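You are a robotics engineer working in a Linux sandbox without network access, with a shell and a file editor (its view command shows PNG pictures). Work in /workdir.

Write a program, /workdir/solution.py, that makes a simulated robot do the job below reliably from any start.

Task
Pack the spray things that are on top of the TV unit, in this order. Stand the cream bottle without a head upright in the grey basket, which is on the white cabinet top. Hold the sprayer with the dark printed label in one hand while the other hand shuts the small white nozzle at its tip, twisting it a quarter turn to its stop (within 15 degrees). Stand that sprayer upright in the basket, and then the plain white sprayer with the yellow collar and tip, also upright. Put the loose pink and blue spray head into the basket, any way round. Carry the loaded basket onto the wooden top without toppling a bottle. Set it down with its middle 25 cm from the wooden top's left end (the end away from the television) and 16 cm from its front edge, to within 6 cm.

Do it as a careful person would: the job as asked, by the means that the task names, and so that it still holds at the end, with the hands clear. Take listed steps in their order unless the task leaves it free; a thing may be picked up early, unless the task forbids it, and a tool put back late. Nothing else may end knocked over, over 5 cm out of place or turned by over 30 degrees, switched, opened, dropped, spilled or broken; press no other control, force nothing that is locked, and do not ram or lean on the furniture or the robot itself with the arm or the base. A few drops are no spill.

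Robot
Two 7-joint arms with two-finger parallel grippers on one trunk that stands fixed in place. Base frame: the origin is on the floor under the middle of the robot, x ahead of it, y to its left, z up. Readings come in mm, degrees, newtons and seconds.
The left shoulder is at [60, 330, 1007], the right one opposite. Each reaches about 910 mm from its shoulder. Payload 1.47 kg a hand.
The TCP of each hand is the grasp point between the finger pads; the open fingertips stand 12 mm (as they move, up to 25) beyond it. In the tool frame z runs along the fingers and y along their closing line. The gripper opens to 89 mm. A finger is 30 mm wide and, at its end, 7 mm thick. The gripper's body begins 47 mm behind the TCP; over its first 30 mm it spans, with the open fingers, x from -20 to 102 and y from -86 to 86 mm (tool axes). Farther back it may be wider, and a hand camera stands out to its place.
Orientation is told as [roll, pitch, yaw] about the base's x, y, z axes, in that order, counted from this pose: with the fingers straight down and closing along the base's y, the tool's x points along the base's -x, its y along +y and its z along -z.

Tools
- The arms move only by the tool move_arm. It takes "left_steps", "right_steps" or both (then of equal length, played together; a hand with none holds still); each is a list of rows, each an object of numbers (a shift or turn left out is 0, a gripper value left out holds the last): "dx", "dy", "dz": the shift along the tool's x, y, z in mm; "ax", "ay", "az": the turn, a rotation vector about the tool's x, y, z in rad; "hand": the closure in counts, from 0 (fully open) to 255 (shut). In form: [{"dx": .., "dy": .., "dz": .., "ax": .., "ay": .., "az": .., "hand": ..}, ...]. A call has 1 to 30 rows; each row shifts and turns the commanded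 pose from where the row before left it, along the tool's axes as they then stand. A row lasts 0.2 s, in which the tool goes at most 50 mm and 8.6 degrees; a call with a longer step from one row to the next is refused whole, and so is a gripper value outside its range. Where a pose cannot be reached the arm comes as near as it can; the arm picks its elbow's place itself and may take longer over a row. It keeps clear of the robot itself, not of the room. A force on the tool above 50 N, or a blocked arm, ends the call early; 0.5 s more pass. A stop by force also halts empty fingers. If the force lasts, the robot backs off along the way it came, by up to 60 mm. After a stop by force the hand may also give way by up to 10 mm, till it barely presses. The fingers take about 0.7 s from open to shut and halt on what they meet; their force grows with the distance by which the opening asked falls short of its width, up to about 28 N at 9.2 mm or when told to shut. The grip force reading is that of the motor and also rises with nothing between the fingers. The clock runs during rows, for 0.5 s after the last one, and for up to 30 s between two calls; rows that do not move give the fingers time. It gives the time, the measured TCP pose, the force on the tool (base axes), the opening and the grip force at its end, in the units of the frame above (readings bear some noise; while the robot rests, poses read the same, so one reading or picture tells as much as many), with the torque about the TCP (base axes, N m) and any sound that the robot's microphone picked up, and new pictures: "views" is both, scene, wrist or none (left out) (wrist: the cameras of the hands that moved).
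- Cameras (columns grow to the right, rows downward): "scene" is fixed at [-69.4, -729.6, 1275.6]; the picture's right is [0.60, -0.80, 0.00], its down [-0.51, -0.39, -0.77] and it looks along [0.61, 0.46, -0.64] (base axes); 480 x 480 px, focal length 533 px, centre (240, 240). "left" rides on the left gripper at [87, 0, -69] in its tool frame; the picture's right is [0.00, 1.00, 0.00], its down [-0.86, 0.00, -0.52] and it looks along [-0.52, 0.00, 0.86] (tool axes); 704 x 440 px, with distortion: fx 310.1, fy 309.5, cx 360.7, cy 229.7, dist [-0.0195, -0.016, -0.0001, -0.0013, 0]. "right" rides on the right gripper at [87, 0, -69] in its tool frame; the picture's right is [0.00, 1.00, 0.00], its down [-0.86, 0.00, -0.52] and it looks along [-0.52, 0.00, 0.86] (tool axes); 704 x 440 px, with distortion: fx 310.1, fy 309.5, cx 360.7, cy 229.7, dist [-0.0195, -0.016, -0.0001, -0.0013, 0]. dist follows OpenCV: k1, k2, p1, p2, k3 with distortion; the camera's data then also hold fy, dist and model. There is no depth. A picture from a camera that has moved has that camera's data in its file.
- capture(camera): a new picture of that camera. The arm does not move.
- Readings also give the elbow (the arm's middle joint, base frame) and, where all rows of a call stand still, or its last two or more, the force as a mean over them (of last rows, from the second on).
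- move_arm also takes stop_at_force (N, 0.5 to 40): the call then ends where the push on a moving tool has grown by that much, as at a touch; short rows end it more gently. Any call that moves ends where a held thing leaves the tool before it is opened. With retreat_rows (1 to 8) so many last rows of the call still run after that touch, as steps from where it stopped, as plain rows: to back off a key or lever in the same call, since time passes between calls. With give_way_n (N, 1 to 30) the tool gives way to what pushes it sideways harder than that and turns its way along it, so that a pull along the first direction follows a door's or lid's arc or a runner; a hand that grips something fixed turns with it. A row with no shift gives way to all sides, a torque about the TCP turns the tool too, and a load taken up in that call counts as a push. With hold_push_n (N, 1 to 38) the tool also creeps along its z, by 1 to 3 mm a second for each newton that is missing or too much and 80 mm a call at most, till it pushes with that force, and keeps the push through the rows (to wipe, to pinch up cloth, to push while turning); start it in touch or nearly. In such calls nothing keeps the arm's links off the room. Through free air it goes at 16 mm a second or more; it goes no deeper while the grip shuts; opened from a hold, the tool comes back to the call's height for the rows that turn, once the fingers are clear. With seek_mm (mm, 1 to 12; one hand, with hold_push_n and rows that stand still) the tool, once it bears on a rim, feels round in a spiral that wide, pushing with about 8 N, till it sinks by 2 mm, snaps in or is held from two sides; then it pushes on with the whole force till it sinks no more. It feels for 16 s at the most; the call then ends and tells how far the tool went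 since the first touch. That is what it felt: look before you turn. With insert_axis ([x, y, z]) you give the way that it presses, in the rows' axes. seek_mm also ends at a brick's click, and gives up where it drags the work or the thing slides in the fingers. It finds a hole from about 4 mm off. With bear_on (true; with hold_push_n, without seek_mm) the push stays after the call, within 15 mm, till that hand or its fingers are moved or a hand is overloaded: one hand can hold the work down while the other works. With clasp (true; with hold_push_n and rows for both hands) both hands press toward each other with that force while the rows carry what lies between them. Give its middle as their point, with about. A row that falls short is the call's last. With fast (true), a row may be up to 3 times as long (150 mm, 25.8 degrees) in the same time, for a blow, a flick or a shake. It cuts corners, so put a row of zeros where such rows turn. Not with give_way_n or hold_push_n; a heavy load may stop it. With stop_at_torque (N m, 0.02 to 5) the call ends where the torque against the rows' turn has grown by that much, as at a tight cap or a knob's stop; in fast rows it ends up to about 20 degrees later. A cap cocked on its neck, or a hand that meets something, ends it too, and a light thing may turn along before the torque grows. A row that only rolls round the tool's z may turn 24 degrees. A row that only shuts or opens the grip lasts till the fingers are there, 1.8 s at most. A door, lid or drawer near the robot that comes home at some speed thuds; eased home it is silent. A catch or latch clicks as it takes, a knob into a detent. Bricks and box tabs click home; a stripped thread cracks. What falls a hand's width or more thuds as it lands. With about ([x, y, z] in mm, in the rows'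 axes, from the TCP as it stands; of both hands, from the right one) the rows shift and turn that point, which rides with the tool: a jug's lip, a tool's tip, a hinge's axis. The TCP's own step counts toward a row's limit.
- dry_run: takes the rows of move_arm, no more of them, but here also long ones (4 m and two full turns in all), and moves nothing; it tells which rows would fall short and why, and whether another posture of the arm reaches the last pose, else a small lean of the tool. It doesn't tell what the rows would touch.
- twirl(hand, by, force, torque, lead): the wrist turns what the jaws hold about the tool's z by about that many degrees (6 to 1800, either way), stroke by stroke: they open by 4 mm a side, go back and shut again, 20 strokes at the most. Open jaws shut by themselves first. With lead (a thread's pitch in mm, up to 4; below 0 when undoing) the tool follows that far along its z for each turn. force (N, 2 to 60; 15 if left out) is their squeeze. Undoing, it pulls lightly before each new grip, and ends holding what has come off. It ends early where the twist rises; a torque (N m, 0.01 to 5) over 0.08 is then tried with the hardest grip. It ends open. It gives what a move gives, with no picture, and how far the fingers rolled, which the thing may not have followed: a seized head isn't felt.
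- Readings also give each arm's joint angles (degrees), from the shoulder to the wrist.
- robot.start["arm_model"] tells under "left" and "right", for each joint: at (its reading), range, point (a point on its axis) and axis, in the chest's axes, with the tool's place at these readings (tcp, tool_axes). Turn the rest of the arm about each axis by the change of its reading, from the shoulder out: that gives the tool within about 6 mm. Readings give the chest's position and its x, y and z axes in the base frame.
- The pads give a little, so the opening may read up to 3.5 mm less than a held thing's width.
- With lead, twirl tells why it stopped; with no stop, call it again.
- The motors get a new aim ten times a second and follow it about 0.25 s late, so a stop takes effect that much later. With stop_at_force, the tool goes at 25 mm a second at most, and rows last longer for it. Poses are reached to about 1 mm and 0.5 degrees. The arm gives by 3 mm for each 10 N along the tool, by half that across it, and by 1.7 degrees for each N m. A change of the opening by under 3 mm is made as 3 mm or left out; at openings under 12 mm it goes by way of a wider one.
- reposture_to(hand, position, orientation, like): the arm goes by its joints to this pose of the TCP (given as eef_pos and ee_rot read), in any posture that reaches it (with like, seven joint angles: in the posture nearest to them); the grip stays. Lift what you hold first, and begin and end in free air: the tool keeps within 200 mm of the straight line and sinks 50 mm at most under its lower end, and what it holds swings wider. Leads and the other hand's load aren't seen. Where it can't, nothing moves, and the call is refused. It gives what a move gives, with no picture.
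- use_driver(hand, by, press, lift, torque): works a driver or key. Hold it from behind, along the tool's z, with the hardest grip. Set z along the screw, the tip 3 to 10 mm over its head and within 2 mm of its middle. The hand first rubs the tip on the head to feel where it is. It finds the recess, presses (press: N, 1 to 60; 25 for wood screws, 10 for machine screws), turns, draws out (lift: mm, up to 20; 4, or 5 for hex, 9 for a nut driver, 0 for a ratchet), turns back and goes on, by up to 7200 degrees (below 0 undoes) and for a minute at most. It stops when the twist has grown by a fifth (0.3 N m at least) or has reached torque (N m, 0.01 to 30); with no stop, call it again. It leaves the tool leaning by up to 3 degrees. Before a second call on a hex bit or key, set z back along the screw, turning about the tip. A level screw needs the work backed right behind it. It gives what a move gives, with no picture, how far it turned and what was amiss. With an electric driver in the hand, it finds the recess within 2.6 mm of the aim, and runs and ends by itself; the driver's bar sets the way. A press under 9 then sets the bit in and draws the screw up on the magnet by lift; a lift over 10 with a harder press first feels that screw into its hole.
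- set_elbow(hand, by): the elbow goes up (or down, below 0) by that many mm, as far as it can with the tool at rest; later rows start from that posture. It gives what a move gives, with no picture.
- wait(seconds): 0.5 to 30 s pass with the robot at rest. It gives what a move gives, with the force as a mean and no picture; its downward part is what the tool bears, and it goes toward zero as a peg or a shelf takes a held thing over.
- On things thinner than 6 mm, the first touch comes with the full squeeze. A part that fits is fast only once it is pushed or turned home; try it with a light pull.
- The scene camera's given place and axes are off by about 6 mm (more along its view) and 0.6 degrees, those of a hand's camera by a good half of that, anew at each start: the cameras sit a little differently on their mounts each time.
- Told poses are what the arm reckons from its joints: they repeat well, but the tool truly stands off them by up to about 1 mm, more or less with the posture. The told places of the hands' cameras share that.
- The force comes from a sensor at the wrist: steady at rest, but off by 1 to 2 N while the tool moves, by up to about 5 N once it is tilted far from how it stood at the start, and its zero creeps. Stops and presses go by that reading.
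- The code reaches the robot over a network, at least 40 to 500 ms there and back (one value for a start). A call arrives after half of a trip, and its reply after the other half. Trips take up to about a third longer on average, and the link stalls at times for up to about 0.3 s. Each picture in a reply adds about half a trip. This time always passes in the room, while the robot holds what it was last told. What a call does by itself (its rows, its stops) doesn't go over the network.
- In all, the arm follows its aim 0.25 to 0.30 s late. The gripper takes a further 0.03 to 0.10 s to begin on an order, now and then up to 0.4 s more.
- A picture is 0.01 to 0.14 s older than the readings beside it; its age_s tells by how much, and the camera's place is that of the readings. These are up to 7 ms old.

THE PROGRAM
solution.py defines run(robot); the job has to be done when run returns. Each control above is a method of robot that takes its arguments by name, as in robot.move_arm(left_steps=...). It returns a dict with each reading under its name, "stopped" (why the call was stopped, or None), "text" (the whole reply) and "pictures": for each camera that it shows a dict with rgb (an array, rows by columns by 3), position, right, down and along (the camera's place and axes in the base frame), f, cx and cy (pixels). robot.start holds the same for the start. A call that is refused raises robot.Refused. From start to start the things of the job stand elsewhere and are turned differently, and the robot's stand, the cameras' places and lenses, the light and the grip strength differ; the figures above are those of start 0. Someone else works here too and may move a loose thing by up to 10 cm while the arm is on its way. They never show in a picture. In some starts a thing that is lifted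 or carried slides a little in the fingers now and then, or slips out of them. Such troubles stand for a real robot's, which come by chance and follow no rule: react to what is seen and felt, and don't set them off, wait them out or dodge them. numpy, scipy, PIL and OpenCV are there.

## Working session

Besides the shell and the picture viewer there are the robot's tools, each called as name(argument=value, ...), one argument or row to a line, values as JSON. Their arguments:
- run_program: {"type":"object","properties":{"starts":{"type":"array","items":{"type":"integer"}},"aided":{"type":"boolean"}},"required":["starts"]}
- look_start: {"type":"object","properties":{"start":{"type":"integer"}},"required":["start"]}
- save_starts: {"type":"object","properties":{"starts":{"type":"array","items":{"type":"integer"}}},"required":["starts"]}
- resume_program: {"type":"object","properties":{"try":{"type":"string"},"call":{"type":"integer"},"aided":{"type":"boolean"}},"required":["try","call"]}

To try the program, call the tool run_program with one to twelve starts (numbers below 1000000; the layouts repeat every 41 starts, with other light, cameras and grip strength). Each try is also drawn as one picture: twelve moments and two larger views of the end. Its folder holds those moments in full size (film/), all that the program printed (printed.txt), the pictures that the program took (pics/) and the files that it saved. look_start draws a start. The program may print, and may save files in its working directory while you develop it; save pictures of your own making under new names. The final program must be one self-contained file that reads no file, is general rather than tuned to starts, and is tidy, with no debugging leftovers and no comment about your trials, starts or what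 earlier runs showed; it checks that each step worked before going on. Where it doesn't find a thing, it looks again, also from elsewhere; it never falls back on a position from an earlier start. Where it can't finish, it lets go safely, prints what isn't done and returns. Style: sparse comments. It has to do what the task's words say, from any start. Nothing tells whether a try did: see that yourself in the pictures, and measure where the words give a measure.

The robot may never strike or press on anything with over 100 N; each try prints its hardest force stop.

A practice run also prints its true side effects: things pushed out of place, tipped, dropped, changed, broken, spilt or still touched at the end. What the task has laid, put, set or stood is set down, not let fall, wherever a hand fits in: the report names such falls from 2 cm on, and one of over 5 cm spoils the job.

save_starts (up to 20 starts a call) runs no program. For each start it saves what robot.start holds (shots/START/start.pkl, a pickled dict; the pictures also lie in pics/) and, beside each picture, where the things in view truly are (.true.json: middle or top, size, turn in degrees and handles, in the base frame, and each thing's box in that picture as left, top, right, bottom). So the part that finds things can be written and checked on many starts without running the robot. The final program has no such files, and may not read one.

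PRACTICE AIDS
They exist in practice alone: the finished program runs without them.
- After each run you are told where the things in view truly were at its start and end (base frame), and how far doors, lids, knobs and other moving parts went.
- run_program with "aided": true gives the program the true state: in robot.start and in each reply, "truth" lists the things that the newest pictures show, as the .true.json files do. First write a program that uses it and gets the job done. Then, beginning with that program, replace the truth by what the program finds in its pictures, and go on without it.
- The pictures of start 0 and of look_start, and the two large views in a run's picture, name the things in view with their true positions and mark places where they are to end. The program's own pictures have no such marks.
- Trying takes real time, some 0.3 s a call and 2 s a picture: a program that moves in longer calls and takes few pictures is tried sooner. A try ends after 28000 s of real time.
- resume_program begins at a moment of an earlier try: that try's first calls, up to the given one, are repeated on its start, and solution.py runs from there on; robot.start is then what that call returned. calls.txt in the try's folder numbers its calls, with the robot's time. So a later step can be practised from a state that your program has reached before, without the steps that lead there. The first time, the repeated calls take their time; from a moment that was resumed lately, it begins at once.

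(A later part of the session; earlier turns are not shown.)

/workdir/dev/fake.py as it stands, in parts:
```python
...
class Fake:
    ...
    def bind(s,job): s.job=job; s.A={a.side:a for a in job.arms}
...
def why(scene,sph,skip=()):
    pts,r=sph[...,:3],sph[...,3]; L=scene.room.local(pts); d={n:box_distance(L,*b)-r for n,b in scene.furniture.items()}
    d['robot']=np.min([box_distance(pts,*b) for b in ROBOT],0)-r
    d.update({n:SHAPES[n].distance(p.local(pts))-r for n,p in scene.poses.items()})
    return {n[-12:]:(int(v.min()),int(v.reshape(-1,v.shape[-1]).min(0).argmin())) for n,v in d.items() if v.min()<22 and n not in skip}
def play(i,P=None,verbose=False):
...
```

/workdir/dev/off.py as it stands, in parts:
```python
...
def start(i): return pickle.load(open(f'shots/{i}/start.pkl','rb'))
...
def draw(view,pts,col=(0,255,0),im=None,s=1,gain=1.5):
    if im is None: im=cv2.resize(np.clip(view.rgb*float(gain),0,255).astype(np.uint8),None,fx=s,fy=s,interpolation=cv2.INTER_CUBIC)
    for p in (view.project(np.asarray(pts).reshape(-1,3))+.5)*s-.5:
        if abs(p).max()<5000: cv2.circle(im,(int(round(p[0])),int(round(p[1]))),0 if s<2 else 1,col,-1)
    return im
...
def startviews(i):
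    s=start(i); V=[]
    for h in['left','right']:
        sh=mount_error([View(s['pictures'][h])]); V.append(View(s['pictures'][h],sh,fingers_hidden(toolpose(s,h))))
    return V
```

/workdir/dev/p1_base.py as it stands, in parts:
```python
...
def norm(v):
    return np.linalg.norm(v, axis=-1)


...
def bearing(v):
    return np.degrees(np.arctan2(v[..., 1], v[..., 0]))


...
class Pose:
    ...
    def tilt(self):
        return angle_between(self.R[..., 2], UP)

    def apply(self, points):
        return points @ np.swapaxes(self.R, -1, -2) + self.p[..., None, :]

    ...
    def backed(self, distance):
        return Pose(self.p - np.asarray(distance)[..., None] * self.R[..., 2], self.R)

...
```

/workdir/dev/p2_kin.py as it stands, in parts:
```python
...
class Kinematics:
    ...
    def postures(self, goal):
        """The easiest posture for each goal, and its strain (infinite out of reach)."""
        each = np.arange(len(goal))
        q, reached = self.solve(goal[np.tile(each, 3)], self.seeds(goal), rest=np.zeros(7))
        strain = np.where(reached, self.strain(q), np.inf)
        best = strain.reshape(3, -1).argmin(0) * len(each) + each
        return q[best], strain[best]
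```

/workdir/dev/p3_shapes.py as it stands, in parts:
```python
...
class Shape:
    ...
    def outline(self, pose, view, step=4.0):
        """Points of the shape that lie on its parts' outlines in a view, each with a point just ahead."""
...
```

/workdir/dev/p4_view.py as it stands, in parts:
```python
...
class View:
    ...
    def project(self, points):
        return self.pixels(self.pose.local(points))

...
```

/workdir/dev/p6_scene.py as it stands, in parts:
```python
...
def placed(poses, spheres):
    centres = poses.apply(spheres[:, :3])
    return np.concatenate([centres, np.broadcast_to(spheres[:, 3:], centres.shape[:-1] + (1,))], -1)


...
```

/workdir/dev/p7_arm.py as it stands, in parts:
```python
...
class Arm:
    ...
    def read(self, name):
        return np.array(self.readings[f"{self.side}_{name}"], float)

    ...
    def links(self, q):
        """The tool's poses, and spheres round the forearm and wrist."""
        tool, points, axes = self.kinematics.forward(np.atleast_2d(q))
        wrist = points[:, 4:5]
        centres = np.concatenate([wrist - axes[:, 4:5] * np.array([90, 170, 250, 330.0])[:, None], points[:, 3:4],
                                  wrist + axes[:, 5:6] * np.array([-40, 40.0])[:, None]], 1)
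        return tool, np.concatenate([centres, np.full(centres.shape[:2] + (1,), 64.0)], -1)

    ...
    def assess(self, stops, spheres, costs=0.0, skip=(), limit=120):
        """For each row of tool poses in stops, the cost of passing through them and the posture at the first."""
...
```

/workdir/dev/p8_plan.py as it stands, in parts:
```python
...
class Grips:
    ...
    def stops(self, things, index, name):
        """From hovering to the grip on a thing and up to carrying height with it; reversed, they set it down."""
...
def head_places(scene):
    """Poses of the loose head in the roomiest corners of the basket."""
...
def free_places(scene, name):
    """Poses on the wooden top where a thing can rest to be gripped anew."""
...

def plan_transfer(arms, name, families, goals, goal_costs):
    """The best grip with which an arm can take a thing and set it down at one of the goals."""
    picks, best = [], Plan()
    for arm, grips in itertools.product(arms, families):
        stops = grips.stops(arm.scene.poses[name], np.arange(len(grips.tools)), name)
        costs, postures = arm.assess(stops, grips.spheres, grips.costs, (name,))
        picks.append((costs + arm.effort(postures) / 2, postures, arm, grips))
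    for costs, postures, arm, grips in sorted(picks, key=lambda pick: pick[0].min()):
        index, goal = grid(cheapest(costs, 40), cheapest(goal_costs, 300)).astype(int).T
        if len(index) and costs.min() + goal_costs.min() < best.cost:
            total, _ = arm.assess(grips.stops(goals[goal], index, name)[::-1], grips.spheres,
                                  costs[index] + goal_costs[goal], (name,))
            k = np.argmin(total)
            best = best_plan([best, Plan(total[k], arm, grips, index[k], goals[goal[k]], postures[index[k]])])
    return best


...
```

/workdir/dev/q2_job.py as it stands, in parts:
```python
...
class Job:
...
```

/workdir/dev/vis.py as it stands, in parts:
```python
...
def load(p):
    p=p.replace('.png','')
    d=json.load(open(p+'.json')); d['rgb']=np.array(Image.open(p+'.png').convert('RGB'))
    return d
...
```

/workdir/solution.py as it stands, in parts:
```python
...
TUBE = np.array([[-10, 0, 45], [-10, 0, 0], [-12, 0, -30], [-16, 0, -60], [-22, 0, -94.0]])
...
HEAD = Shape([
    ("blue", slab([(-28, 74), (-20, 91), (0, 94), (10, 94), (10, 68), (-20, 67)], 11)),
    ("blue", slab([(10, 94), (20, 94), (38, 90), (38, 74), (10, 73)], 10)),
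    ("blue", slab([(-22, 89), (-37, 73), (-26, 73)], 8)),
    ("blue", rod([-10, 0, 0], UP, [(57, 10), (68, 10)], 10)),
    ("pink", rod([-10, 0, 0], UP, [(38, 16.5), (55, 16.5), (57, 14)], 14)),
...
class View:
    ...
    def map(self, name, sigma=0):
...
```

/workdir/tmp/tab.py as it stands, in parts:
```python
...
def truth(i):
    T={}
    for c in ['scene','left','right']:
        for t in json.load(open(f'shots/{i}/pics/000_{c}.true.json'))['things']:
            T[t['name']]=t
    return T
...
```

```bash
cd /workdir && cat dev/fake.py dev/off.py dev/all.sh tmp/a4.py dev/x2.py dev/mont.py; cat tmp/fa.txt tmp/fb.txt | cut -c1-220
```

```text
# offline kinematic stand-in for the robot, with true places instead of vision
exec(open('/workdir/dev/off.py').read())
def true_poses(T):
    P={}
    for n,k in ((CREAM,'spray bottle'),(LABELLED,'garden sprayer'),(PLAIN,'triggerless sprayer')):
        if k in T: P[n]=Pose(np.array(T[k]['centre'])-[0,0,77],yawed(90))
    P[BASKET]=Pose([*T['basket']['centre'][:2],420],yawed(T['basket']['yaw']))
    return P
def head_truth(T):
    h=T['pink and blue spray head']; n=T.get('pink and blue spray head nozzle'); t=T.get('pink and blue spray head trigger')
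    if n and t:
        X=unit(n['axis']); Y=unit(t['axis']); Y=unit(Y-X*(X@Y)); return Pose(h['centre'],np.c_[X,Y,np.cross(X,Y)])
class Fake:
    class Refused(Exception): pass
    def __init__(s,i):
        s.start=start(i); s.s=dict(s.start); s.t=0; s.legs=0; s.worst=99; s.roll=0
    def bind(s,job): s.job=job; s.A={a.side:a for a in job.arms}
    def setq(s,h,q):
        P=s.A[h].kinematics.forward(q[None])[0][0]
        s.s[h+'_joint angles']=q; s.s[h+'_eef_pos']=P.p; s.s[h+'_ee_rot']=Rotation.from_matrix(P.R@DOWNWARD).as_euler('xyz',True)
    def reply(s,stopped=None): s.s['stopped']=stopped; return dict(s.s)
    def reposture_to(s,hand,position,orientation,like):
        g=Pose([position],[Rotation.from_euler('xyz',orientation,True).as_matrix()@DOWNWARD])
        q,ok=s.A[hand].kinematics.solve(g,[like]); assert ok[0]; s.setq(hand,q[0]); s.legs+=1; s.t+=3; return s.reply()
    def wait(s,seconds): s.t+=seconds; return s.reply()
    def capture(s,camera): return s.reply()
    def move_arm(s,stop_at_force=None,**k):
        (key,rows),=k.items(); h=key.split('_')[0]; a=s.A[h]; P=a.pose; q=a.read('joint angles'); s.t+=.7+.2*len(rows)
        if 'hand' in rows[0]:
            w=OPEN*(1-rows[0]['hand']/255); s.roll=0; s.s[h+'_moment']=np.zeros(3)
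            s.s[h+'_opening']=w or (14.5 if a.other.load else s.width); return s.reply()
        for r in rows:
            P=P@Pose([r['dx'],r['dy'],r['dz']],Rotation.from_rotvec([r['ax'],r['ay'],r['az']]).as_matrix())
            q=a.kinematics.solve(stack([P]),[q])[0][0]; s.setq(h,q)
            if a.other.load and a.opening==14.5:
                s.roll+=np.degrees(r['az']); s.s[h+'_moment']=-P.R[:,2]*2*(0.035+0.007*max(0,s.roll-92))
            if stop_at_force and a.load:
                held=P@a.load.hold; low=held.apply(SHAPES[a.load.name].corners)[:,2].min()
                if low<(a.scene.top if a.load.name==BASKET else a.scene.ground)(held.p)+1: return s.reply('force')
        return s.reply()
class Lookout:
    def __init__(s,scene,arms): s.scene,s.arms=scene,arms
    def survey(s):
        s.scene.room=Pose(np.array(s.T['wooden tv unit top']['top'])*[1,1,0]+[-160,281,0],np.eye(3))
        for a,t in zip(s.arms,([170,130,440],[140,-230,480])):
            c,tool,q=a.viewpoint(s.scene.room.at(t),430); a.travel(tool,q)
        for n,p in s.P.items(): s.scene.put(n,p)
        del s.scene.furniture['unseen']; return True
    def find(s,n): s.scene.unsure.discard(n)
    def confirm(s,n,v): pass
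    def check_hold(s,a,v): pass
    def review(s): pass
Arm.look=lambda s:None
exec(compile(open('dev/q2_job.py').read(),'dev/q2_job.py','exec'))
GR=all_grips(); all_grips=lambda:GR
def why(scene,sph,skip=()):
    pts,r=sph[...,:3],sph[...,3]; L=scene.room.local(pts); d={n:box_distance(L,*b)-r for n,b in scene.furniture.items()}
    d['robot']=np.min([box_distance(pts,*b) for b in ROBOT],0)-r
    d.update({n:SHAPES[n].distance(p.local(pts))-r for n,p in scene.poses.items()})
    return {n[-12:]:(int(v.min()),int(v.reshape(-1,v.shape[-1]).min(0).argmin())) for n,v in d.items() if v.min()<22 and n not in skip}
def play(i,P=None,verbose=False):
    r=Fake(i); job=Job(r); r.bind(job); T=truth(i); job.lookout.T=T
    if P is None:
        P=true_poses(T); H=pickle.load(open('tmp/heads.pkl','rb'))[i]; P[SPRAY_HEAD]=Pose(*H)
    job.lookout.P=P; notes=[]; t0=time.time()
    close=job.close_on
    def close_on(name,plan):
        r.width=plan.grips.width; t=job.scene.poses[name]@plan.grips.tools[plan.index]
        (name not in BOTTLES or plan.cost>2.5 or plan.arm.side=='left') and notes.append('%s %s w%d c%.1f h%d t%d'%(name.split()[1][:3],plan.arm.side[0],r.width,plan.cost,bearing(t.R[:,2]),180-t.tilt)); return close(name,plan)
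    job.close_on=close_on
    if verbose: verbose(job)
    left=job.work(); job.tidy_up()
    print(i,left or 'ok','|'.join(notes),'legs',r.legs,'sim %d cpu %d'%(r.t,time.time()-t0),flush=True); return job
if __name__=='__main__':
    for i in map(int,sys.argv[1:]): play(i)
import sys,os,pickle,json,time,glob
sys.path.insert(0,'/workdir/dev'); sys.path.insert(0,'/workdir/tmp'); os.chdir('/workdir')
for f in sorted(glob.glob('dev/p[0-9]_*.py')): exec(compile(open(f).read(),f,'exec'))
from vis import load,tile,ortho
from tab import truth
np.set_printoptions(precision=1,suppress=True,linewidth=170)
def start(i): return pickle.load(open(f'shots/{i}/start.pkl','rb'))
def toolpose(s,h): return Pose(s[h+'_eef_pos'],Rotation.from_euler('xyz',s[h+'_ee_rot'],degrees=True).as_matrix()@DOWNWARD)
def draw(view,pts,col=(0,255,0),im=None,s=1,gain=1.5):
    if im is None: im=cv2.resize(np.clip(view.rgb*float(gain),0,255).astype(np.uint8),None,fx=s,fy=s,interpolation=cv2.INTER_CUBIC)
    for p in (view.project(np.asarray(pts).reshape(-1,3))+.5)*s-.5:
        if abs(p).max()<5000: cv2.circle(im,(int(round(p[0])),int(round(p[1]))),0 if s<2 else 1,col,-1)
    return im
def fingers_hidden(tool,w=89):
    return [tool.apply(np.array([[x,k*y,z] for x in(-19,20) for y,z in [(w/2-3,15+13*(1-(w/89)**2)),(w/2+12,15+13*(1-(w/89)**2)),(w/2+22,-25),(w/2+45,-50),(w/2-10,-50)]])) for k in(1,-1)]
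def startviews(i):
    s=start(i); V=[]
    for h in['left','right']:
        sh=mount_error([View(s['pictures'][h])]); V.append(View(s['pictures'][h],sh,fingers_hidden(toolpose(s,h))))
    return V
#!/bin/bash
# usage: all.sh script args... ; splits the args over two processes
export OMP_NUM_THREADS=1 OPENBLAS_NUM_THREADS=1; s=$1; shift; a=(); b=(); k=0
for x in "$@"; do if ((k++%2)); then b+=($x); else a+=($x); fi; done
python3 $s "${a[@]}" > /workdir/tmp/fa.txt 2>&1 & python3 $s "${b[@]}" > /workdir/tmp/fb.txt 2>&1; wait; cat /workdir/tmp/fa.txt /workdir/tmp/fb.txt | uniq -c | sed 's/^ *1 //'
exec(open('/workdir/dev/fake.py').read().replace("__name__=='__main__'","0"))
TRIES=2
route=Arm.route
def r2(s,end):
    try: return route(s,end)
    except Mishap:
        q=s.read('joint angles'); print('ROUTE',s.side,q,end); t,g=s.gap(q+np.linspace(0,1,9)[:,None]*(end-q)); print(g,t.p.T,sep='\n'); print(why(s.scene,s.body(q+np.linspace(0,1,9)[:,None]*(end-q))[1])); raise SystemExit
Arm.route=r2
for i in (2,4):
    try: play(i)
    except SystemExit: pass
def hook(job):
    def mr(name):
        sc=job.scene; print({k[-12:]:sc.room.local(p.p).round() for k,p in sc.poses.items()})
        for g in job.grips[name]:
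            st=g.stops(sc.poses[name],np.arange(len(g.tools)),name)
            gap=np.min([sc.gap(placed(s,g.spheres),(name,)) for s in st],0); gap[st[3].tilt<110]=-99
            print(g.width,[(np.isfinite(a.assess(st,g.spheres,g.costs,(name,))[0]).sum()) for a in job.arms],(gap>2.5).sum())
            for k in np.argsort(-gap)[:3]: print('  ',gap[k].round(),bearing(st[3].R[k,:,2]).round(),(180-st[3].tilt[k]).round(),[why(sc,placed(s[k],g.spheres),(name,)) for s in st[1:5:2]])
        c=head_places(sc)[1]; print('goals',len(c),np.isfinite(c).sum()); raise SystemExit
    job.make_room=mr
for i in (0,1,5):
    try: play(i,verbose=hook)
    except SystemExit: pass

import json, pickle
np.set_printoptions(precision=1,suppress=True,linewidth=170)
LOG=open('log.txt','w')
def log(*a): print(*a,file=LOG,flush=True)
def to_rpy(R): return [float(v) for v in Rotation.from_matrix(R@DOWNWARD).as_euler('xyz',degrees=True)]
class Bot:
    def __init__(s,robot):
        s.r=robot; s.T={}; s.upd(robot.start)
        st=robot.start
        am=st.get('arm_model') or pickle.load(open('/workdir/shots/0/start.pkl','rb'))['arm_model']
        ch=Pose(st['chest position'],np.array(st['chest axes']).T)
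        s.K={h:Kinematics(am[h],ch) for h in ('left','right')}
    def upd(s,r):
        s.s=r
        for t in r.get('truth',[]): s.T[t['name']]=t
        return r
    def pose(s,h): return Pose(s.s[h+'_eef_pos'],Rotation.from_euler('xyz',s.s[h+'_ee_rot'],degrees=True).as_matrix()@DOWNWARD)
    def rows(s,h,way,step=45,turn=8,n=None):
        a=s.pose(h); out=[]
        for w in way:
            d,g=a.gap(w); k=n or max(1,int(np.ceil(max(d/step,g/turn))))
            P=a.toward(w,np.arange(k+1)/k)
            for i in range(k):
                D=P[i].inverse@P[i+1]
                out.append(dict(zip(['dx','dy','dz','ax','ay','az'],map(float,np.r_[D.p,Rotation.from_matrix(D.R).as_rotvec()]))))
            a=w
        return out
    def rep(s,h,goal,tag):
        log(tag,h,'t',s.s['time'],'at',s.pose(h).p,'err',np.array(s.pose(h).gap(goal)),'q',s.s[h+'_joint angles'],'F',s.s[h+'_contact_force'],'M',s.s[h+'_moment'],'o',s.s[h+'_opening'],s.s['stopped'] or '')
    def go(s,h,*way,step=45,turn=8,views=None,**k):
        rows=s.rows(h,way,step,turn)
        for i in range(0,len(rows),30):
            kk=dict(k)
            if views and i+30>=len(rows): kk['views']=views
            r=s.upd(s.r.move_arm(**{h+'_steps':rows[i:i+30]},**kk))
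            if r['stopped']: break
        s.rep(h,way[-1],'go'); return r
    def jump(s,h,goal,look=False):
        q,ok=s.K[h].postures(stack([goal]))
        if not ok[0]: log('NO IK',h,goal.p,q[0]); return False
        try: r=s.upd(s.r.reposture_to(hand=h,position=[float(v) for v in goal.p],orientation=to_rpy(goal.R),like=[float(v) for v in q[0]]))
        except s.r.Refused as e: log('REFUSED',h,goal.p,q[0],e); return False
        s.rep(h,goal,'jump'); 
        if np.abs(q[0]-s.s[h+'_joint angles']).max()>3: log('   wanted',q[0])
        if look: s.cap(h)
        return True
    def cap(s,c):
        r=s.r.capture(camera=c)
        for t in r.get('truth',[]): s.T[t['name']]=t
        return r
    def grip(s,h,c,**k):
        r=s.upd(s.r.move_arm(**{h+'_steps':[{'hand':c}]},**k))
        log(h,'grip',c,'open',r[h+'_opening'],r[h+'_grasp_force'],'F',r[h+'_contact_force'],'M',r[h+'_moment'],r['stopped'])
        return r
    def weigh(s,h):
        r=s.upd(s.r.wait(seconds=1)); log('weigh',h,r[h+'_contact_force'],r[h+'_moment'],r[h+'_opening'])
def head_pose(T):
    n=T['pink and blue spray head nozzle']; t=T['pink and blue spray head trigger']
    X=unit(n['axis']); Y=unit(t['axis']); Y=unit(Y-X*(X@Y)); R=np.c_[X,Y,np.cross(X,Y)]
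    return Pose(T['pink and blue spray head']['centre'],R)
def cnt(w): return int(round(255*(1-w/88.9)))
import sys
from PIL import Image, ImageDraw
def mont(files,out,nc=2,scale=1.0,crop=None):
    ims=[Image.open(f).convert('RGB') for f in files]
    if crop: ims=[i.crop(crop) for i in ims]
    ims=[i.resize((int(i.width*scale),int(i.height*scale)),Image.LANCZOS) for i in ims]
    w=max(i.width for i in ims);h=max(i.height for i in ims)
    im=Image.new('RGB',(w*nc,h*((len(ims)+nc-1)//nc)))
    for k,i in enumerate(ims):
        ImageDraw.Draw(i).text((3,3),'/'.join(files[k].split('/')[-3::2]),fill=(255,255,0))
        im.paste(i,((k%nc)*w,(k//nc)*h))
    im.save(out)
if __name__=='__main__':
    mont(sys.argv[3:],'tmp/m.png',int(sys.argv[1]),float(sys.argv[2]))
Trying again: the basket was in the way of the pink and blue spray head.
Trying again: no hand can reach the pink and blue spray head.
Trying again: no hand can reach the pink and blue spray head.
Trying again: no hand can reach the pink and blue spray head.
Trying again: no hand can reach the pink and blue spray head.
Trying again: no hand can reach the pink and blue spray head.
Trying again: no hand can reach the pink and blue spray head.
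Trying again: no hand can reach the pink and blue spray head.
Stopping: too many tries.
0 ['packing the pink and blue spray head', 'carrying the basket'] bas r w3 c7.3 h3 t13 legs 18 sim 140 cpu 16
2 ok pin r w4 c3.1 h-37 t17|bas r w3 c0.8 h65 t13 legs 22 sim 171 cpu 8
Trying again: the basket was in the way of the pink and blue spray head.
4 ok bas r w3 c2.1 h0 t13|pin r w4 c5.8 h24 t45|bas r w3 c1.6 h-29 t13 legs 22 sim 194 cpu 9
6 ok pin r w4 c0.5 h-11 t24|bas r w3 c1.4 h92 t13 legs 22 sim 172 cpu 8
8 ok pin r w4 c0.5 h-31 t28|bas r w3 c1.7 h98 t13 legs 21 sim 170 cpu 8
Trying again: no hand can reach the pink and blue spray head.
Trying again: no hand can reach the pink and blue spray head.
Trying again: no hand can reach the pink and blue spray head.
Trying again: no hand can reach the pink and blue spray head.
Trying again: no hand can reach the pink and blue spray head.
Trying again: no hand can reach the pink and blue spray head.
Trying again: no hand can reach the pink and blue spray head.
Trying again: no hand can reach the pink and blue spray head.
Stopping: too many tries.
10 ['packing the pink and blue spray head', 'carrying the basket']  legs 14 sim 108 cpu 10
12 ok pin r w4 c0.9 h37 t31|bas r w3 c3.2 h86 t13 legs 22 sim 173 cpu 7
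Trying again: the basket was in the way of the pink and blue spray head.
14 ok bas r w3 c0.5 h52 t20|pin r w4 c5.5 h62 t38|bas r w3 c2.5 h115 t13 legs 20 sim 187 cpu 12
16 ok pin r w4 c5.2 h-3 t37|bas r w3 c0.2 h0 t13 legs 19 sim 166 cpu 6
18 ok pin r w4 c6.5 h-9 t37|bas r w3 c1.5 h96 t13 legs 20 sim 167 cpu 5
20 ok pin r w4 c3.4 h4 t30|bas r w3 c0.2 h0 t13 legs 22 sim 175 cpu 6
22 ok pin r w4 c3.5 h9 t18|bas r w3 c1.0 h76 t13 legs 20 sim 166 cpu 7
24 ok pin r w4 c1.4 h118 t19|bas r w3 c0.5 h-6 t13 legs 20 sim 169 cpu 6
26 ok cre r w37 c4.5 h0 t45|lab r w17 c2.7 h89 t24|pla r w17 c3.1 h89 t41|pin r w4 c1.8 h44 t43|bas r w3 c5.3 h49 t20 legs 20 sim 168 cpu 7
Trying again: the basket was in the way of the pink and blue spray head.
28 ok bas r w3 c0.0 h58 t13|pin r w4 c2.3 h28 t35|bas r w3 c2.5 h58 t13 legs 22 sim 194 cpu 8
30 ok pin r w4 c4.7 h5 t24|bas r w3 c0.3 h0 t13 legs 20 sim 169 cpu 6
Trying again: the basket was in the way of the pink and blue spray head.
Trying again: no hand can reach the pink and blue spray head.
Trying again: no hand can reach the pink and blue spray head.
Trying again: no hand can reach the pink and blue spray head.
Trying again: no hand can reach the pink and blue spray head.
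Trying again: no hand can reach the pink and blue spray head.
Trying again: no hand can reach the pink and blue spray head.
Trying again: no hand can reach the pink and blue spray head.
Stopping: too many tries.
32 ['packing the pink and blue spray head', 'carrying the basket'] bas l w3 c0.6 h6 t13 legs 19 sim 141 cpu 13
Trying again: the basket was in the way of the pink and blue spray head.
Trying again: no hand can reach the pink and blue spray head.
Trying again: no hand can reach the pink and blue spray head.
Trying again: no hand can reach the pink and blue spray head.
Trying again: no hand can reach the pink and blue spray head.
Trying again: no hand can reach the pink and blue spray head.
Trying again: no hand can reach the pink and blue spray head.
Trying again: no hand can reach the pink and blue spray head.
Stopping: too many tries.
34 ['packing the pink and blue spray head', 'carrying the basket'] bas r w3 c1.4 h0 t13 legs 18 sim 139 cpu 12
36 ok pin r w4 c0.3 h-32 t20|bas r w3 c0.6 h0 t13 legs 20 sim 168 cpu 9
38 ok pin r w4 c3.9 h57 t57|bas r w3 c0.2 h0 t13 legs 18 sim 163 cpu 5
Trying again: the basket was in the way of the pink and blue spray head.
Trying again: the basket was in the way of the pink and blue spray head.
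Trying again: no hand can reach the pink and blue spray head.
Trying again: no hand can reach the pink and blue spray head.
Trying again: no hand can reach the pink and blue spray head.
Trying again: no hand can reach the pink and blue spray head.
Trying again: no hand can reach the pink and blue spray head.
Trying again: no hand can reach the pink and blue spray head.
Stopping: too many tries.
1 ['packing the pink and blue spray head', 'carrying the basket'] bas r w3 c0.2 h83 t13|bas r w3 c2.5 h67 t13 legs 17 sim 154 cpu 18
3 ok pin r w4 c3.8 h22 t29|bas r w3 c2.1 h97 t13 legs 21 sim 170 cpu 7
5 ok pin r w4 c5.9 h-8 t20|bas r w3 c0.3 h0 t13 legs 19 sim 166 cpu 6
Trying again: the basket was in the way of the pink and blue spray head.
Trying again: the basket was in the way of the pink and blue spray head.
Trying again: the basket was in the way of the pink and blue spray head.
Trying again: the basket was in the way of the pink and blue spray head.
Trying again: the basket was in the way of the pink and blue spray head.
Trying again: no hand can reach the pink and blue spray head.
Trying again: no hand can reach the pink and blue spray head.
Trying again: no hand can reach the pink and blue spray head.
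Stopping: too many tries.
7 ['packing the pink and blue spray head', 'carrying the basket'] bas r w3 c0.2 h-5 t13|bas r w3 c0.4 h-19 t13|bas r w3 c0.4 h-34 t13|bas l w3 c1.0 h-83 t20|bas r w3 c1.2 h130 t13 legs 21 sim 223 cpu 19
9 ok pin r w4 c0.9 h67 t15|bas r w3 c2.5 h80 t13 legs 19 sim 164 cpu 7
11 ok pin r w4 c2.7 h26 t50|bas r w3 c1.2 h84 t13 legs 19 sim 163 cpu 6
Trying again: the basket was in the way of the pink and blue spray head.
Trying again: the basket was in the way of the pink and blue spray head.
Trying again: no hand can reach the pink and blue spray head.
Trying again: no hand can reach the pink and blue spray head.
Trying again: no hand can reach the pink and blue spray head.
Trying again: no hand can reach the pink and blue spray head.
Trying again: no hand can reach the pink and blue spray head.
Trying again: no hand can reach the pink and blue spray head.
Stopping: too many tries.
13 ['packing the pink and blue spray head', 'carrying the basket'] pla r w17 c4.1 h89 t11|bas r w3 c0.4 h25 t20|bas r w3 c1.6 h73 t13 legs 24 sim 188 cpu 25
15 ok pin r w4 c0.4 h64 t19|bas r w3 c2.1 h94 t13 legs 20 sim 166 cpu 8
Stopping: too many tries.
17 ['packing the plain sprayer', 'packing the pink and blue spray head', 'carrying the basket'] pla r w17 c3.9 h89 t17|pla r w17 c3.3 h89 t23|pla r w17 c3.3 h90 t23|pla r w17 c3.3 h90 t23|pla r w17 c3.3 h90 t23|pla r w17
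19 ok pin r w4 c2.6 h25 t19|bas r w3 c1.7 h96 t13 legs 22 sim 173 cpu 7
21 ok pin r w4 c0.3 h90 t20|bas r w3 c1.3 h91 t13 legs 21 sim 170 cpu 8
Trying again: the basket was in the way of the pink and blue spray head.
Trying again: the basket was in the way of the pink and blue spray head.
Trying again: the basket was in the way of the pink and blue spray head.
Trying again: no hand can reach the pink and blue spray head.
Trying again: no hand can reach the pink and blue spray head.
Trying again: no hand can reach the pink and blue spray head.
Trying again: no hand can reach the pink and blue spray head.
Trying again: no hand can reach the pink and blue spray head.
Stopping: too many tries.
23 ['packing the pink and blue spray head', 'carrying the basket'] bas r w3 c0.5 h96 t13|bas r w3 c0.2 h125 t13|bas r w3 c0.4 h126 t13 legs 18 sim 177 cpu 15
25 ok pin r w4 c1.1 h57 t33|bas r w3 c2.0 h111 t13 legs 20 sim 167 cpu 7
27 ok pin r w4 c0.8 h38 t23|bas r w3 c0.4 h-11 t13 legs 22 sim 174 cpu 6
29 ok pin r w4 c0.4 h82 t16|bas r w3 c1.5 h88 t13 legs 21 sim 170 cpu 9
31 ok pin r w4 c1.1 h2 t18|bas r w3 c2.0 h107 t13 legs 19 sim 164 cpu 7
Trying again: no hand can reach the pink and blue spray head.
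Trying again: no hand can reach the pink and blue spray head.
Trying again: no hand can reach the pink and blue spray head.
Trying again: no hand can reach the pink and blue spray head.
Trying again: no hand can reach the pink and blue spray head.
Trying again: no hand can reach the pink and blue spray head.
Trying again: no hand can reach the pink and blue spray head.
Trying again: no hand can reach the pink and blue spray head.
Stopping: too many tries.
33 ['packing the pink and blue spray head', 'carrying the basket']  legs 16 sim 114 cpu 10
35 ok pin r w4 c0.4 h0 t20|bas r w3 c1.5 h0 t13 legs 20 sim 168 cpu 7
Trying again: the basket was in the way of the pink and blue spray head.
Trying again: the basket was in the way of the pink and blue spray head.
Trying again: no hand can reach the pink and blue spray head.
Trying again: no hand can reach the pink and blue spray head.
Trying again: no hand can reach the pink and blue spray head.
Trying again: no hand can reach the pink and blue spray head.
Trying again: no hand can reach the pink and blue spray head.
Trying again: no hand can reach the pink and blue spray head.
Stopping: too many tries.
37 ['packing the pink and blue spray head', 'carrying the basket'] cre r w37 c3.0 h-30 t35|lab r w17 c2.6 h89 t41|bas l w3 c3.0 h-31 t20|bas r w3 c7.1 h58 t20 legs 22 sim 169 cpu 22
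39 ok pin r w4 c0.5 h43 t28|bas r w3 c1.5 h79 t13 legs 20 sim 166 cpu 6
```

```bash
cd /workdir && cat > tmp/a5.py <<'E'
exec(open('/workdir/dev/fake.py').read().replace("__name__=='__main__'","0"))
H=pickle.load(open('tmp/heads.pkl','rb'))
ims=[]
for i in map(int,sys.argv[1:]):
    V=startviews(i); P=Pose(*H[i]); T=truth(i)
    room=np.array(T['wooden tv unit top']['top'])*[1,1,0]+[-160,281,0]
    print(i,'head room',P.p-room,'Z',P.R[:,2].round(2)*100,'X',P.R[:,0].round(2)*100,'basket',np.array(T['basket']['centre'])-room,T['basket']['yaw'],'room',room)
    row=[]
    for v in V:
        c=v.project(P.p); s=2
        im=cv2.resize(np.clip(v.rgb*1.4,0,255).astype(np.uint8),None,fx=s,fy=s,interpolation=cv2.INTER_CUBIC)
        im=draw(v,HEAD.outline(P,v,10)[0],im=im,s=s)
        im=cv2.copyMakeBorder(im,400,400,400,400,cv2.BORDER_CONSTANT)
        x,y=np.clip((c*s).astype(int)+400,170,[1408+630,880+630]); im=im[y-170:y+170,x-170:x+170].copy()
        cv2.putText(im,str(i),(5,20),0,.7,(255,255,0),2); row.append(im)
    ims.append(np.hstack(row))
while len(ims)%2: ims.append(ims[0]*0)
cv2.imwrite('tmp/m.png',np.vstack([np.hstack(ims[k:k+2]) for k in range(0,len(ims),2)])[...,::-1])
E
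python3 tmp/a5.py 0 1 7 10 13 17 23 32 33 34
```

```text
0 head room [256. 141. 442.] Z [  6. -99. -10.] X [100.   7.  -4.] basket [ 72. 227. 473.] 3.0 room [450. -59.   0.]
1 head room [284.  99. 513.] Z [  1. -10. -99.] X [  3. -99.  10.] basket [ 88. 202. 473.] 173.0 room [400. -59.   0.]
7 head room [299. -84. 520.] Z [ -1.  91. -41.] X [-38. -38. -84.] basket [167. 163. 473.] -95.0 room [ 400. -109.    0.]
10 head room [229. 268. 451.] Z [   0. -100.    9.] X [  0.   9. 100.] basket [ 43. 181. 473.] 89.0 room [500. -59.   0.]
13 head room [255.  58. 519.] Z [ -8. -46. -88.] X [-78. -53.  34.] basket [123. 186. 473.] -16.0 room [500.  -9.   0.]
17 head room [238. 119. 466.] Z [-95. -30. -12.] X [ 16. -78.  61.] basket [ 68. 130. 473.] -3.0 room [400. -59.   0.]
23 head room [273. -27. 457.] Z [ -9.  96. -28.] X [-99. -10.  -4.] basket [ 79. 154. 473.] 6.0 room [400. -59.   0.]
32 head room [216. 121. 442.] Z [  -4. -100.   -9.] X [-99.   3.  10.] basket [ 50. 174. 473.] 97.0 room [500. -59.   0.]
33 head room [259. 215. 451.] Z [   3. -100.    9.] X [ -0.   9. 100.] basket [ 33. 358. 473.] 91.0 room [ 400. -109.    0.]
34 head room [265. 212. 451.] Z [  5. -99.   9.] X [ -0.   9. 100.] basket [120. 169. 473.] -90.0 room [450. -59.   0.]
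```

View /workdir/tmp/m.png

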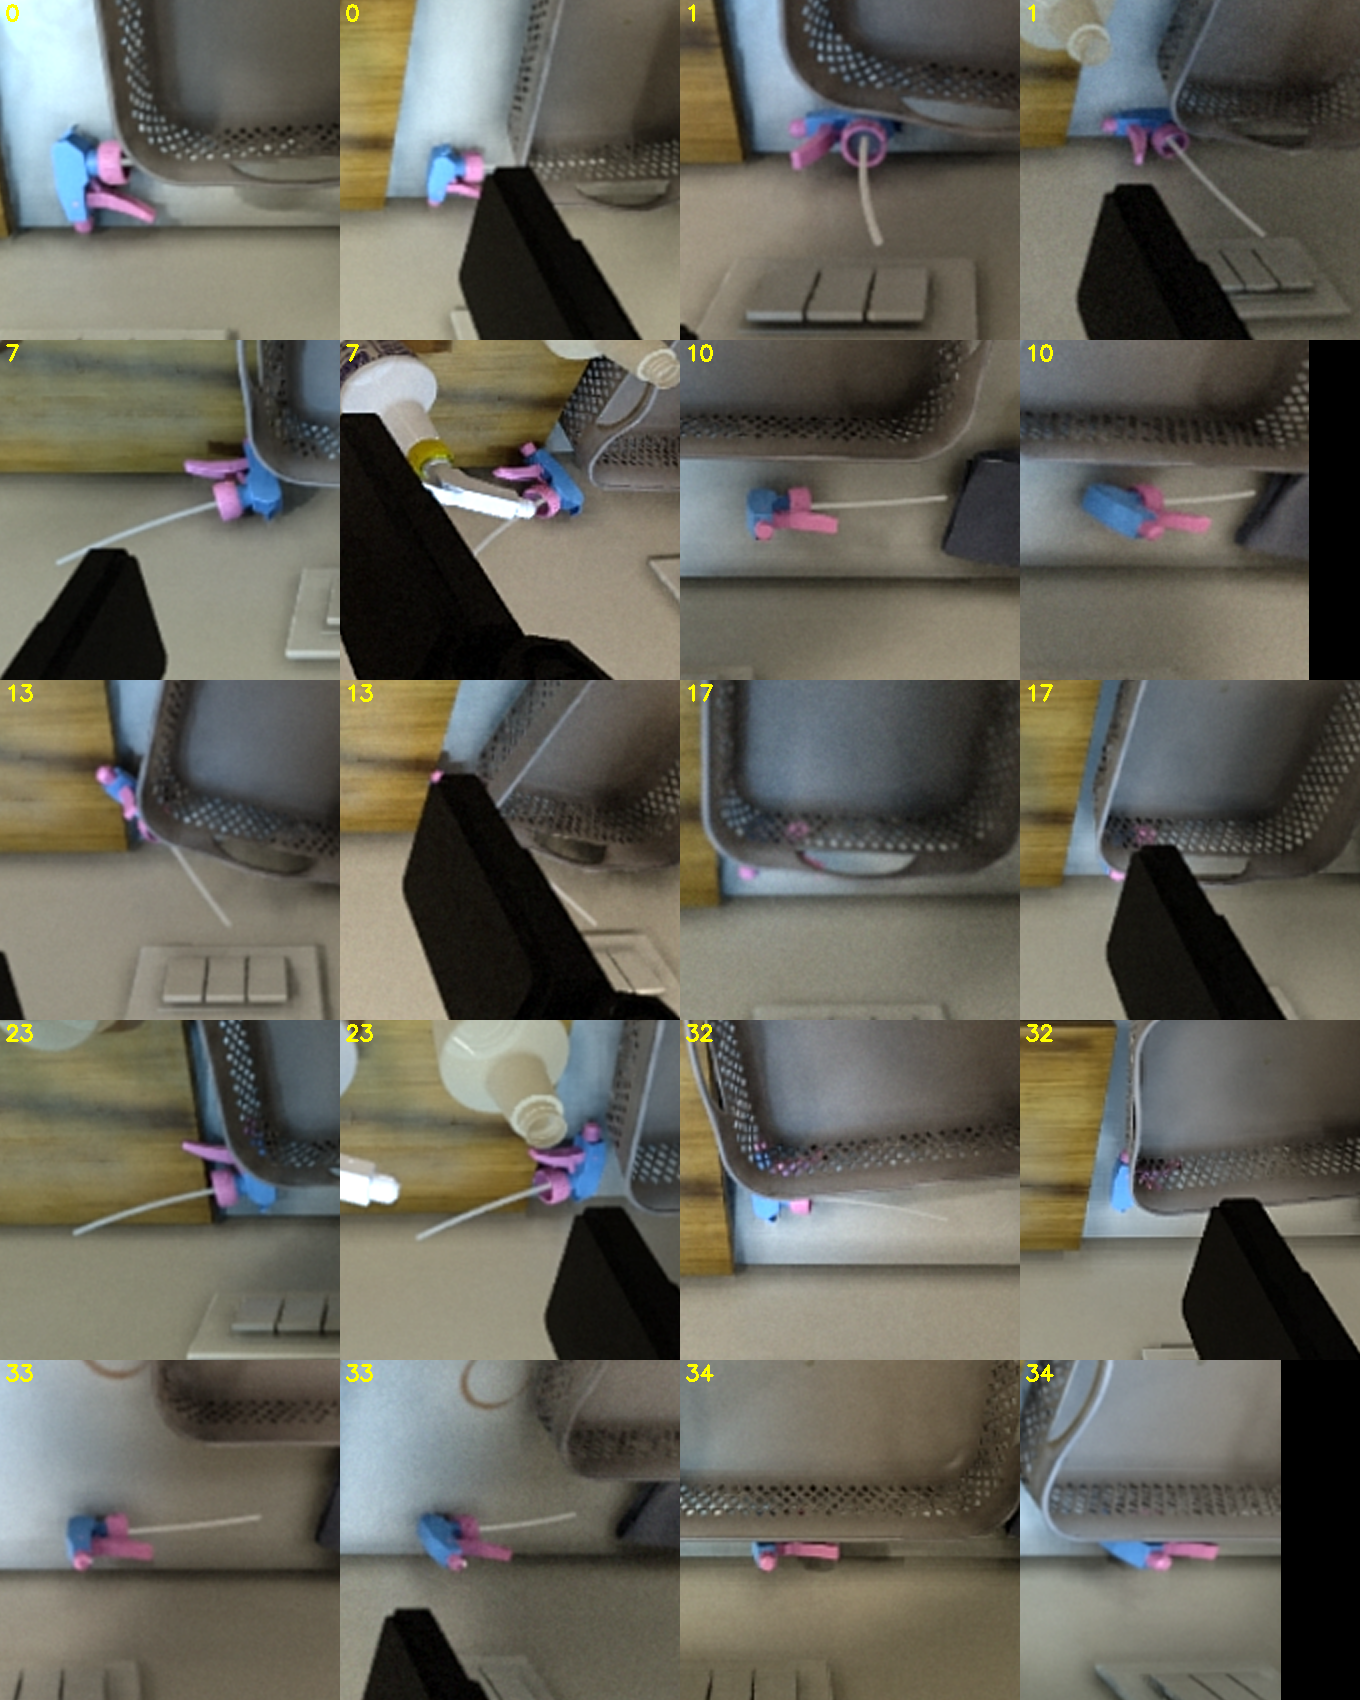

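```bash
cd /workdir && cat > tmp/a6.py <<'E'
exec(open('/workdir/dev/fake.py').read().replace("__name__=='__main__'","0"))
def hook(job):
    pp=job.plan_pick
    def plan_pick(name):
        if name!=SPRAY_HEAD: return pp(name)
        sc=job.scene
        goals,gc=head_places(sc); fg,fc=free_places(sc,name)
        print('== layout',I,'goals',np.isfinite(gc).sum(),'free',np.isfinite(fc).sum())
        for label,skip in (('all',()),('nobottles',BOTTLES),('nobasket',(*BOTTLES,BASKET))):
            out=[]
            for g in job.grips[name]:
                st=g.stops(sc.poses[name],np.arange(len(g.tools)),name)
                gap=np.min([sc.gap(placed(s,g.spheres),(name,*skip)) for s in st],0); gap[st[3].tilt<100]=-99
                c=[a.assess(st,g.spheres,g.costs,(name,*skip))[0] for a in job.arms]
                out.append('w%d n%d free%d best%.0f L%.1f R%.1f'%(g.width,len(gap),(gap>2.5).sum(),gap.max(),c[0].min(),c[1].min()))
            print('  ',label,' | '.join(out))
        print('   transfer',plan_transfer(job.arms,name,job.grips[name],goals,gc).cost,'aside',plan_transfer(job.arms,name,job.grips[name],fg,fc).cost)
        raise SystemExit
    job.plan_pick=plan_pick
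for I in map(int,sys.argv[1:]):
    try: play(I,verbose=hook)
    except SystemExit: pass
E
dev/all.sh tmp/a6.py 0 1 7 10 13 23 32 33 34 37
```

```text
== layout 0 goals 246 free 564
   all w4 n12851 free0 best-4 Linf Rinf | w33 n1057 free0 best-5 Linf Rinf
   nobottles w4 n12851 free1 best3 Linf Rinf | w33 n1057 free0 best-5 Linf Rinf
   nobasket w4 n12851 free605 best21 Linf Rinf | w33 n1057 free0 best-5 Linf Rinf
   transfer inf aside inf
== layout 7 goals 227 free 564
   all w4 n12851 free0 best-0 Linf Rinf | w33 n1057 free0 best-17 Linf Rinf
   nobottles w4 n12851 free0 best-0 Linf Rinf | w33 n1057 free0 best-17 Linf Rinf
   nobasket w4 n12851 free0 best-0 Linf Rinf | w33 n1057 free0 best-17 Linf Rinf
   transfer inf aside inf
== layout 13 goals 232 free 564
   all w4 n12851 free0 best2 Linf Rinf | w33 n1057 free0 best-2 Linf Rinf
   nobottles w4 n12851 free74 best9 Linf Rinf | w33 n1057 free0 best-2 Linf Rinf
   nobasket w4 n12851 free452 best20 Linf Rinf | w33 n1057 free230 best27 Linf Rinf
   transfer inf aside inf
== layout 32 goals 255 free 564
   all w4 n12851 free28 best8 Linf Rinf | w33 n1057 free0 best-18 Linf Rinf
   nobottles w4 n12851 free28 best8 Linf Rinf | w33 n1057 free0 best-17 Linf Rinf
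   nobasket w4 n12851 free454 best14 Linf Rinf | w33 n1057 free0 best-16 Linf Rinf
   transfer inf aside inf
== layout 34 goals 249 free 564
   all w4 n12851 free0 best-7 Linf Rinf | w33 n1057 free0 best-15 Linf Rinf
   nobottles w4 n12851 free0 best-7 Linf Rinf | w33 n1057 free0 best-8 Linf Rinf
   nobasket w4 n12851 free11 best5 Linf Rinf | w33 n1057 free0 best-1 Linf Rinf
   transfer inf aside inf
== layout 1 goals 236 free 564
   all w4 n12851 free0 best-5 Linf Rinf | w33 n1057 free0 best-13 Linf Rinf
   nobottles w4 n12851 free0 best-1 Linf Rinf | w33 n1057 free0 best-9 Linf Rinf
   nobasket w4 n12851 free5 best6 Linf Rinf | w33 n1057 free2 best3 Linf Rinf
   transfer inf aside inf
== layout 10 goals 237 free 564
   all w4 n12851 free10 best7 Linf Rinf | w33 n1057 free0 best1 Linf Rinf
   nobottles w4 n12851 free10 best7 Linf Rinf | w33 n1057 free0 best1 Linf Rinf
   nobasket w4 n12851 free190 best14 Linf Rinf | w33 n1057 free119 best16 Linf Rinf
   transfer inf aside inf
== layout 23 goals 259 free 564
   all w4 n12851 free0 best0 Linf Rinf | w33 n1057 free0 best-22 Linf Rinf
   nobottles w4 n12851 free0 best0 Linf Rinf | w33 n1057 free0 best-20 Linf Rinf
   nobasket w4 n12851 free0 best0 Linf Rinf | w33 n1057 free0 best-13 Linf Rinf
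   transfer inf aside inf
== layout 33 goals 244 free 564
   all w4 n12851 free20 best7 Linf Rinf | w33 n1057 free0 best1 Linf Rinf
   nobottles w4 n12851 free20 best7 Linf Rinf | w33 n1057 free0 best1 Linf Rinf
   nobasket w4 n12851 free28 best7 Linf Rinf | w33 n1057 free0 best1 Linf Rinf
   transfer inf aside inf
== layout 37 goals 249 free 564
   all w4 n12851 free510 best14 Linf Rinf | w33 n1057 free0 best0 Linf Rinf
   nobottles w4 n12851 free1321 best26 Linf Rinf | w33 n1057 free1 best3 Linf Rinf
   nobasket w4 n12851 free2017 best32 Linf Rinf | w33 n1057 free67 best21 Linf Rinf
   transfer inf aside inf
```

```bash
cd /workdir && cat > tmp/a7.py <<'E'
exec(open('/workdir/dev/fake.py').read().replace("__name__=='__main__'","0"))
H=pickle.load(open('tmp/heads.pkl','rb'))
for i in map(int,sys.argv[1:]):
    r=Fake(i); job=Job(r); r.bind(job); T=truth(i); sc=job.scene; name=SPRAY_HEAD
    sc.room=Pose(np.array(T['wooden tv unit top']['top'])*[1,1,0]+[-160,281,0],np.eye(3)); del sc.furniture['unseen']
    P=Pose(*H[i]); print('==',i,[ (norm(P.apply(np.r_[TUBE[[0,2,4]],[[45,0,82]]])-a.kinematics.shoulder)) for a in job.arms])
    for g in job.grips[name]:
        st=g.stops(P,np.arange(len(g.tools)),name)
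        gap=np.min([sc.gap(placed(s,g.spheres),(name,)) for s in st],0); gap[st[3].tilt<100]=-99
        k=np.flatnonzero(gap>2.5)
        if not len(k): continue
        for a in job.arms:
            d=norm(st[3][k].backed(247).p-a.kinematics.shoulder)
            q,s=a.kinematics.postures(st[3][k]); ok=np.isfinite(s)
            print(' w',g.width,a.side,len(k),'wrist min',d.min().round(),'<725:',(d<725).sum(),'ik',ok.sum(),'best strain',s.min().round(1), 'links gap',sc.gap(a.links(q[ok])[1]).max() if ok.any() else '')
E
dev/all.sh tmp/a7.py 0 1 7 10 13 23 32 33 34 37
```

```text
== 0 [array([904.7, 873.3, 844.7, 960.4]), array([931.1, 953.5, 971.1, 963. ])]
 w 4.4 left 605 wrist min 590.0 <725: 534 ik 473 best strain 0.0 links gap -22.276540617335
 w 4.4 right 605 wrist min 701.0 <725: 34 ik 0 best strain inf links gap 
== 7 [array([942.5, 963.4, 982.4, 956.3]), array([832.5, 802.2, 780. , 858. ])]
== 13 [array([927. , 885.5, 859.4, 917.6]), array([950.6, 935.8, 936. , 908.5])]
 w 4.4 left 452 wrist min 612.0 <725: 442 ik 306 best strain 0.2 links gap -2.244834249809628
 w 4.4 right 452 wrist min 675.0 <725: 99 ik 0 best strain inf links gap 
 w 33 left 230 wrist min 675.0 <725: 88 ik 0 best strain inf links gap 
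 w 33 right 230 wrist min 689.0 <725: 106 ik 0 best strain inf links gap 
== 32 [array([929.4, 906.9, 899. , 901.6]), array([ 941.4,  971.2, 1006.3,  888.4])]
 w 4.4 left 454 wrist min 641.0 <725: 199 ik 57 best strain 1.7 links gap -45.38519175052704
 w 4.4 right 454 wrist min 721.0 <725: 1 ik 0 best strain inf links gap 
== 34 [array([893.1, 880.1, 879.5, 867.9]), array([ 969.3, 1007.4, 1047.3,  923.6])]
 w 4.4 left 11 wrist min 641.0 <725: 11 ik 11 best strain 0.6 links gap -69.5907913753631
 w 4.4 right 11 wrist min 793.0 <725: 0 ik 0 best strain inf links gap 
== 1 [array([872.9, 824.9, 784.7, 914.4]), array([906.5, 867.9, 842.9, 904.8])]
 w 4.4 left 5 wrist min 608.0 <725: 5 ik 4 best strain 2.3 links gap -58.048047331857674
 w 4.4 right 5 wrist min 680.0 <725: 3 ik 1 best strain 4.7 links gap 79.6322609684162
 w 33 left 2 wrist min 617.0 <725: 2 ik 1 best strain 2.4 links gap -191.40305839767962
 w 33 right 2 wrist min 774.0 <725: 0 ik 0 best strain inf links gap 
== 10 [array([889.5, 884.1, 889.9, 860.9]), array([1003.5, 1046.8, 1090.5,  956.3])]
 w 4.4 left 190 wrist min 640.0 <725: 77 ik 37 best strain 0.6 links gap -61.08630896160753
 w 4.4 right 190 wrist min 818.0 <725: 0 ik 0 best strain inf links gap 
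 w 33 left 119 wrist min 658.0 <725: 56 ik 28 best strain 1.0 links gap -52.85854163201452
 w 33 right 119 wrist min 793.0 <725: 0 ik 0 best strain inf links gap 
== 23 [array([915. , 939.9, 970.1, 872.9]), array([884.5, 856.7, 843.9, 863.8])]
== 33 [array([865.5, 849.1, 846.1, 840.8]), array([910.5, 948.2, 988.4, 862.8])]
 w 4.4 left 28 wrist min 611.0 <725: 28 ik 28 best strain 0.0 links gap -62.16301152625135
 w 4.4 right 28 wrist min 729.0 <725: 0 ik 0 best strain inf links gap 
== 37 [array([907.4, 865.2, 833.8, 926. ]), array([971.8, 939.1, 921.5, 952.2])]
 w 4.4 left 2017 wrist min 576.0 <725: 1782 ik 1556 best strain 0.0 links gap 23.460899706227167
 w 4.4 right 2017 wrist min 666.0 <725: 745 ik 0 best strain inf links gap 
 w 33 left 67 wrist min 702.0 <725: 4 ik 0 best strain inf links gap 
 w 33 right 67 wrist min 714.0 <725: 8 ik 0 best strain inf links gap 
```

```bash
cd /workdir && cat > tmp/a8.py <<'E'
exec(open('/workdir/dev/fake.py').read().replace("__name__=='__main__'","0"))
H=pickle.load(open('tmp/heads.pkl','rb'))
for i in map(int,sys.argv[1:]):
    r=Fake(i); job=Job(r); r.bind(job); T=truth(i); sc=job.scene; name=SPRAY_HEAD
    sc.room=Pose(np.array(T['wooden tv unit top']['top'])*[1,1,0]+[-160,281,0],np.eye(3)); del sc.furniture['unseen']
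    P=Pose(*H[i]); g=job.grips[name][0]
    st=g.stops(P,np.arange(len(g.tools)),name)
    gap=np.min([sc.gap(placed(s,g.spheres),(name,)) for s in st],0); gap[st[3].tilt<100]=-99
    k=np.flatnonzero(gap>2.5); a=job.arms[0]
    q,s=a.kinematics.postures(st[3][k]); ok=np.isfinite(s); k=k[ok]; q=q[ok]
    L=a.links(q)[1]; lg=sc.gap(L)
    for j in np.argsort(-lg)[:3]:
        print(i,q[j],'head',bearing(st[3].R[k[j],:,2]).round(),'tilt',(180-st[3].tilt[k[j]]).round(),'tcp',st[3].p[k[j]],why(sc,L[j])); print(L[j].T[:3])
m=r.start['arm_model']['left']; print(np.array(m['point']),np.array(m['axis']).round(2),m['at'],m['tcp'])
E
python3 tmp/a8.py 0
```

```text
0 [-19.1 103.9  50.3  67.2  54.6  -4.7 -11.7] head -49.0 tilt 45.0 tcp [675.8 158.  461.2] {'wall': (-1, 3), 'cabinet': (-22, 3)}
[[593.1 629.4 665.7 702.  334.3 587.3 517.1]
 [171.4 123.9  76.4  28.9 382.3 231.7 218.1]
 [618.2 565.  511.9 458.7 904.  695.9 660. ]]
0 [-15.5 103.9  46.6  60.4  83.8   5.6 138.6] head -49.0 tilt 51.0 tcp [677.6 137.8 460.1] {'wall': (-28, 3), 'cabinet': (-39, 3)}
[[610.8 650.3 689.7 729.1 336.  599.7 533.3]
 [187.8 146.2 104.6  63.  366.8 255.5 213.7]
 [609.4 553.6 497.8 442.  901.9 680.1 664.4]]
0 [ 53.5 104.7 -47.4  64.6 -77.9   9.3  62.3] head 18.0 tilt 55.0 tcp [670.4 155.6 459.2] {'wall': (-40, 3), 'cabinet': (-49, 3)}
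[[576.3 631.3 686.4 741.5 254.3 496.6 531.9]
 [140.1 155.1 170.1 185.2 132.5 158.2  88.2]
 [599.3 543.3 487.2 431.2 898.4 654.4 670.3]]
[[ 60.  330.    0. ]
 [ 60.  330.    0. ]
 [239.3 341.9 231.4]
 [276.8 318.  203.6]
 [565.2 163.9  75.4]
 [565.2 163.9  75.4]
 [628.8 122.4 -21.7]] [[ 0.   0.  -1. ]
 [-0.1  1.   0. ]
 [-0.6 -0.  -0.8]
 [ 0.3  0.9 -0.3]
 [-0.7  0.5  0.6]
 [ 0.6  0.8 -0. ]
 [ 0.  -0.   1. ]] [-3.79, 37.83, 30.11, 91.42, -21.6, 56.66, -146.92] [628.7, 122.4, -171.5]
```

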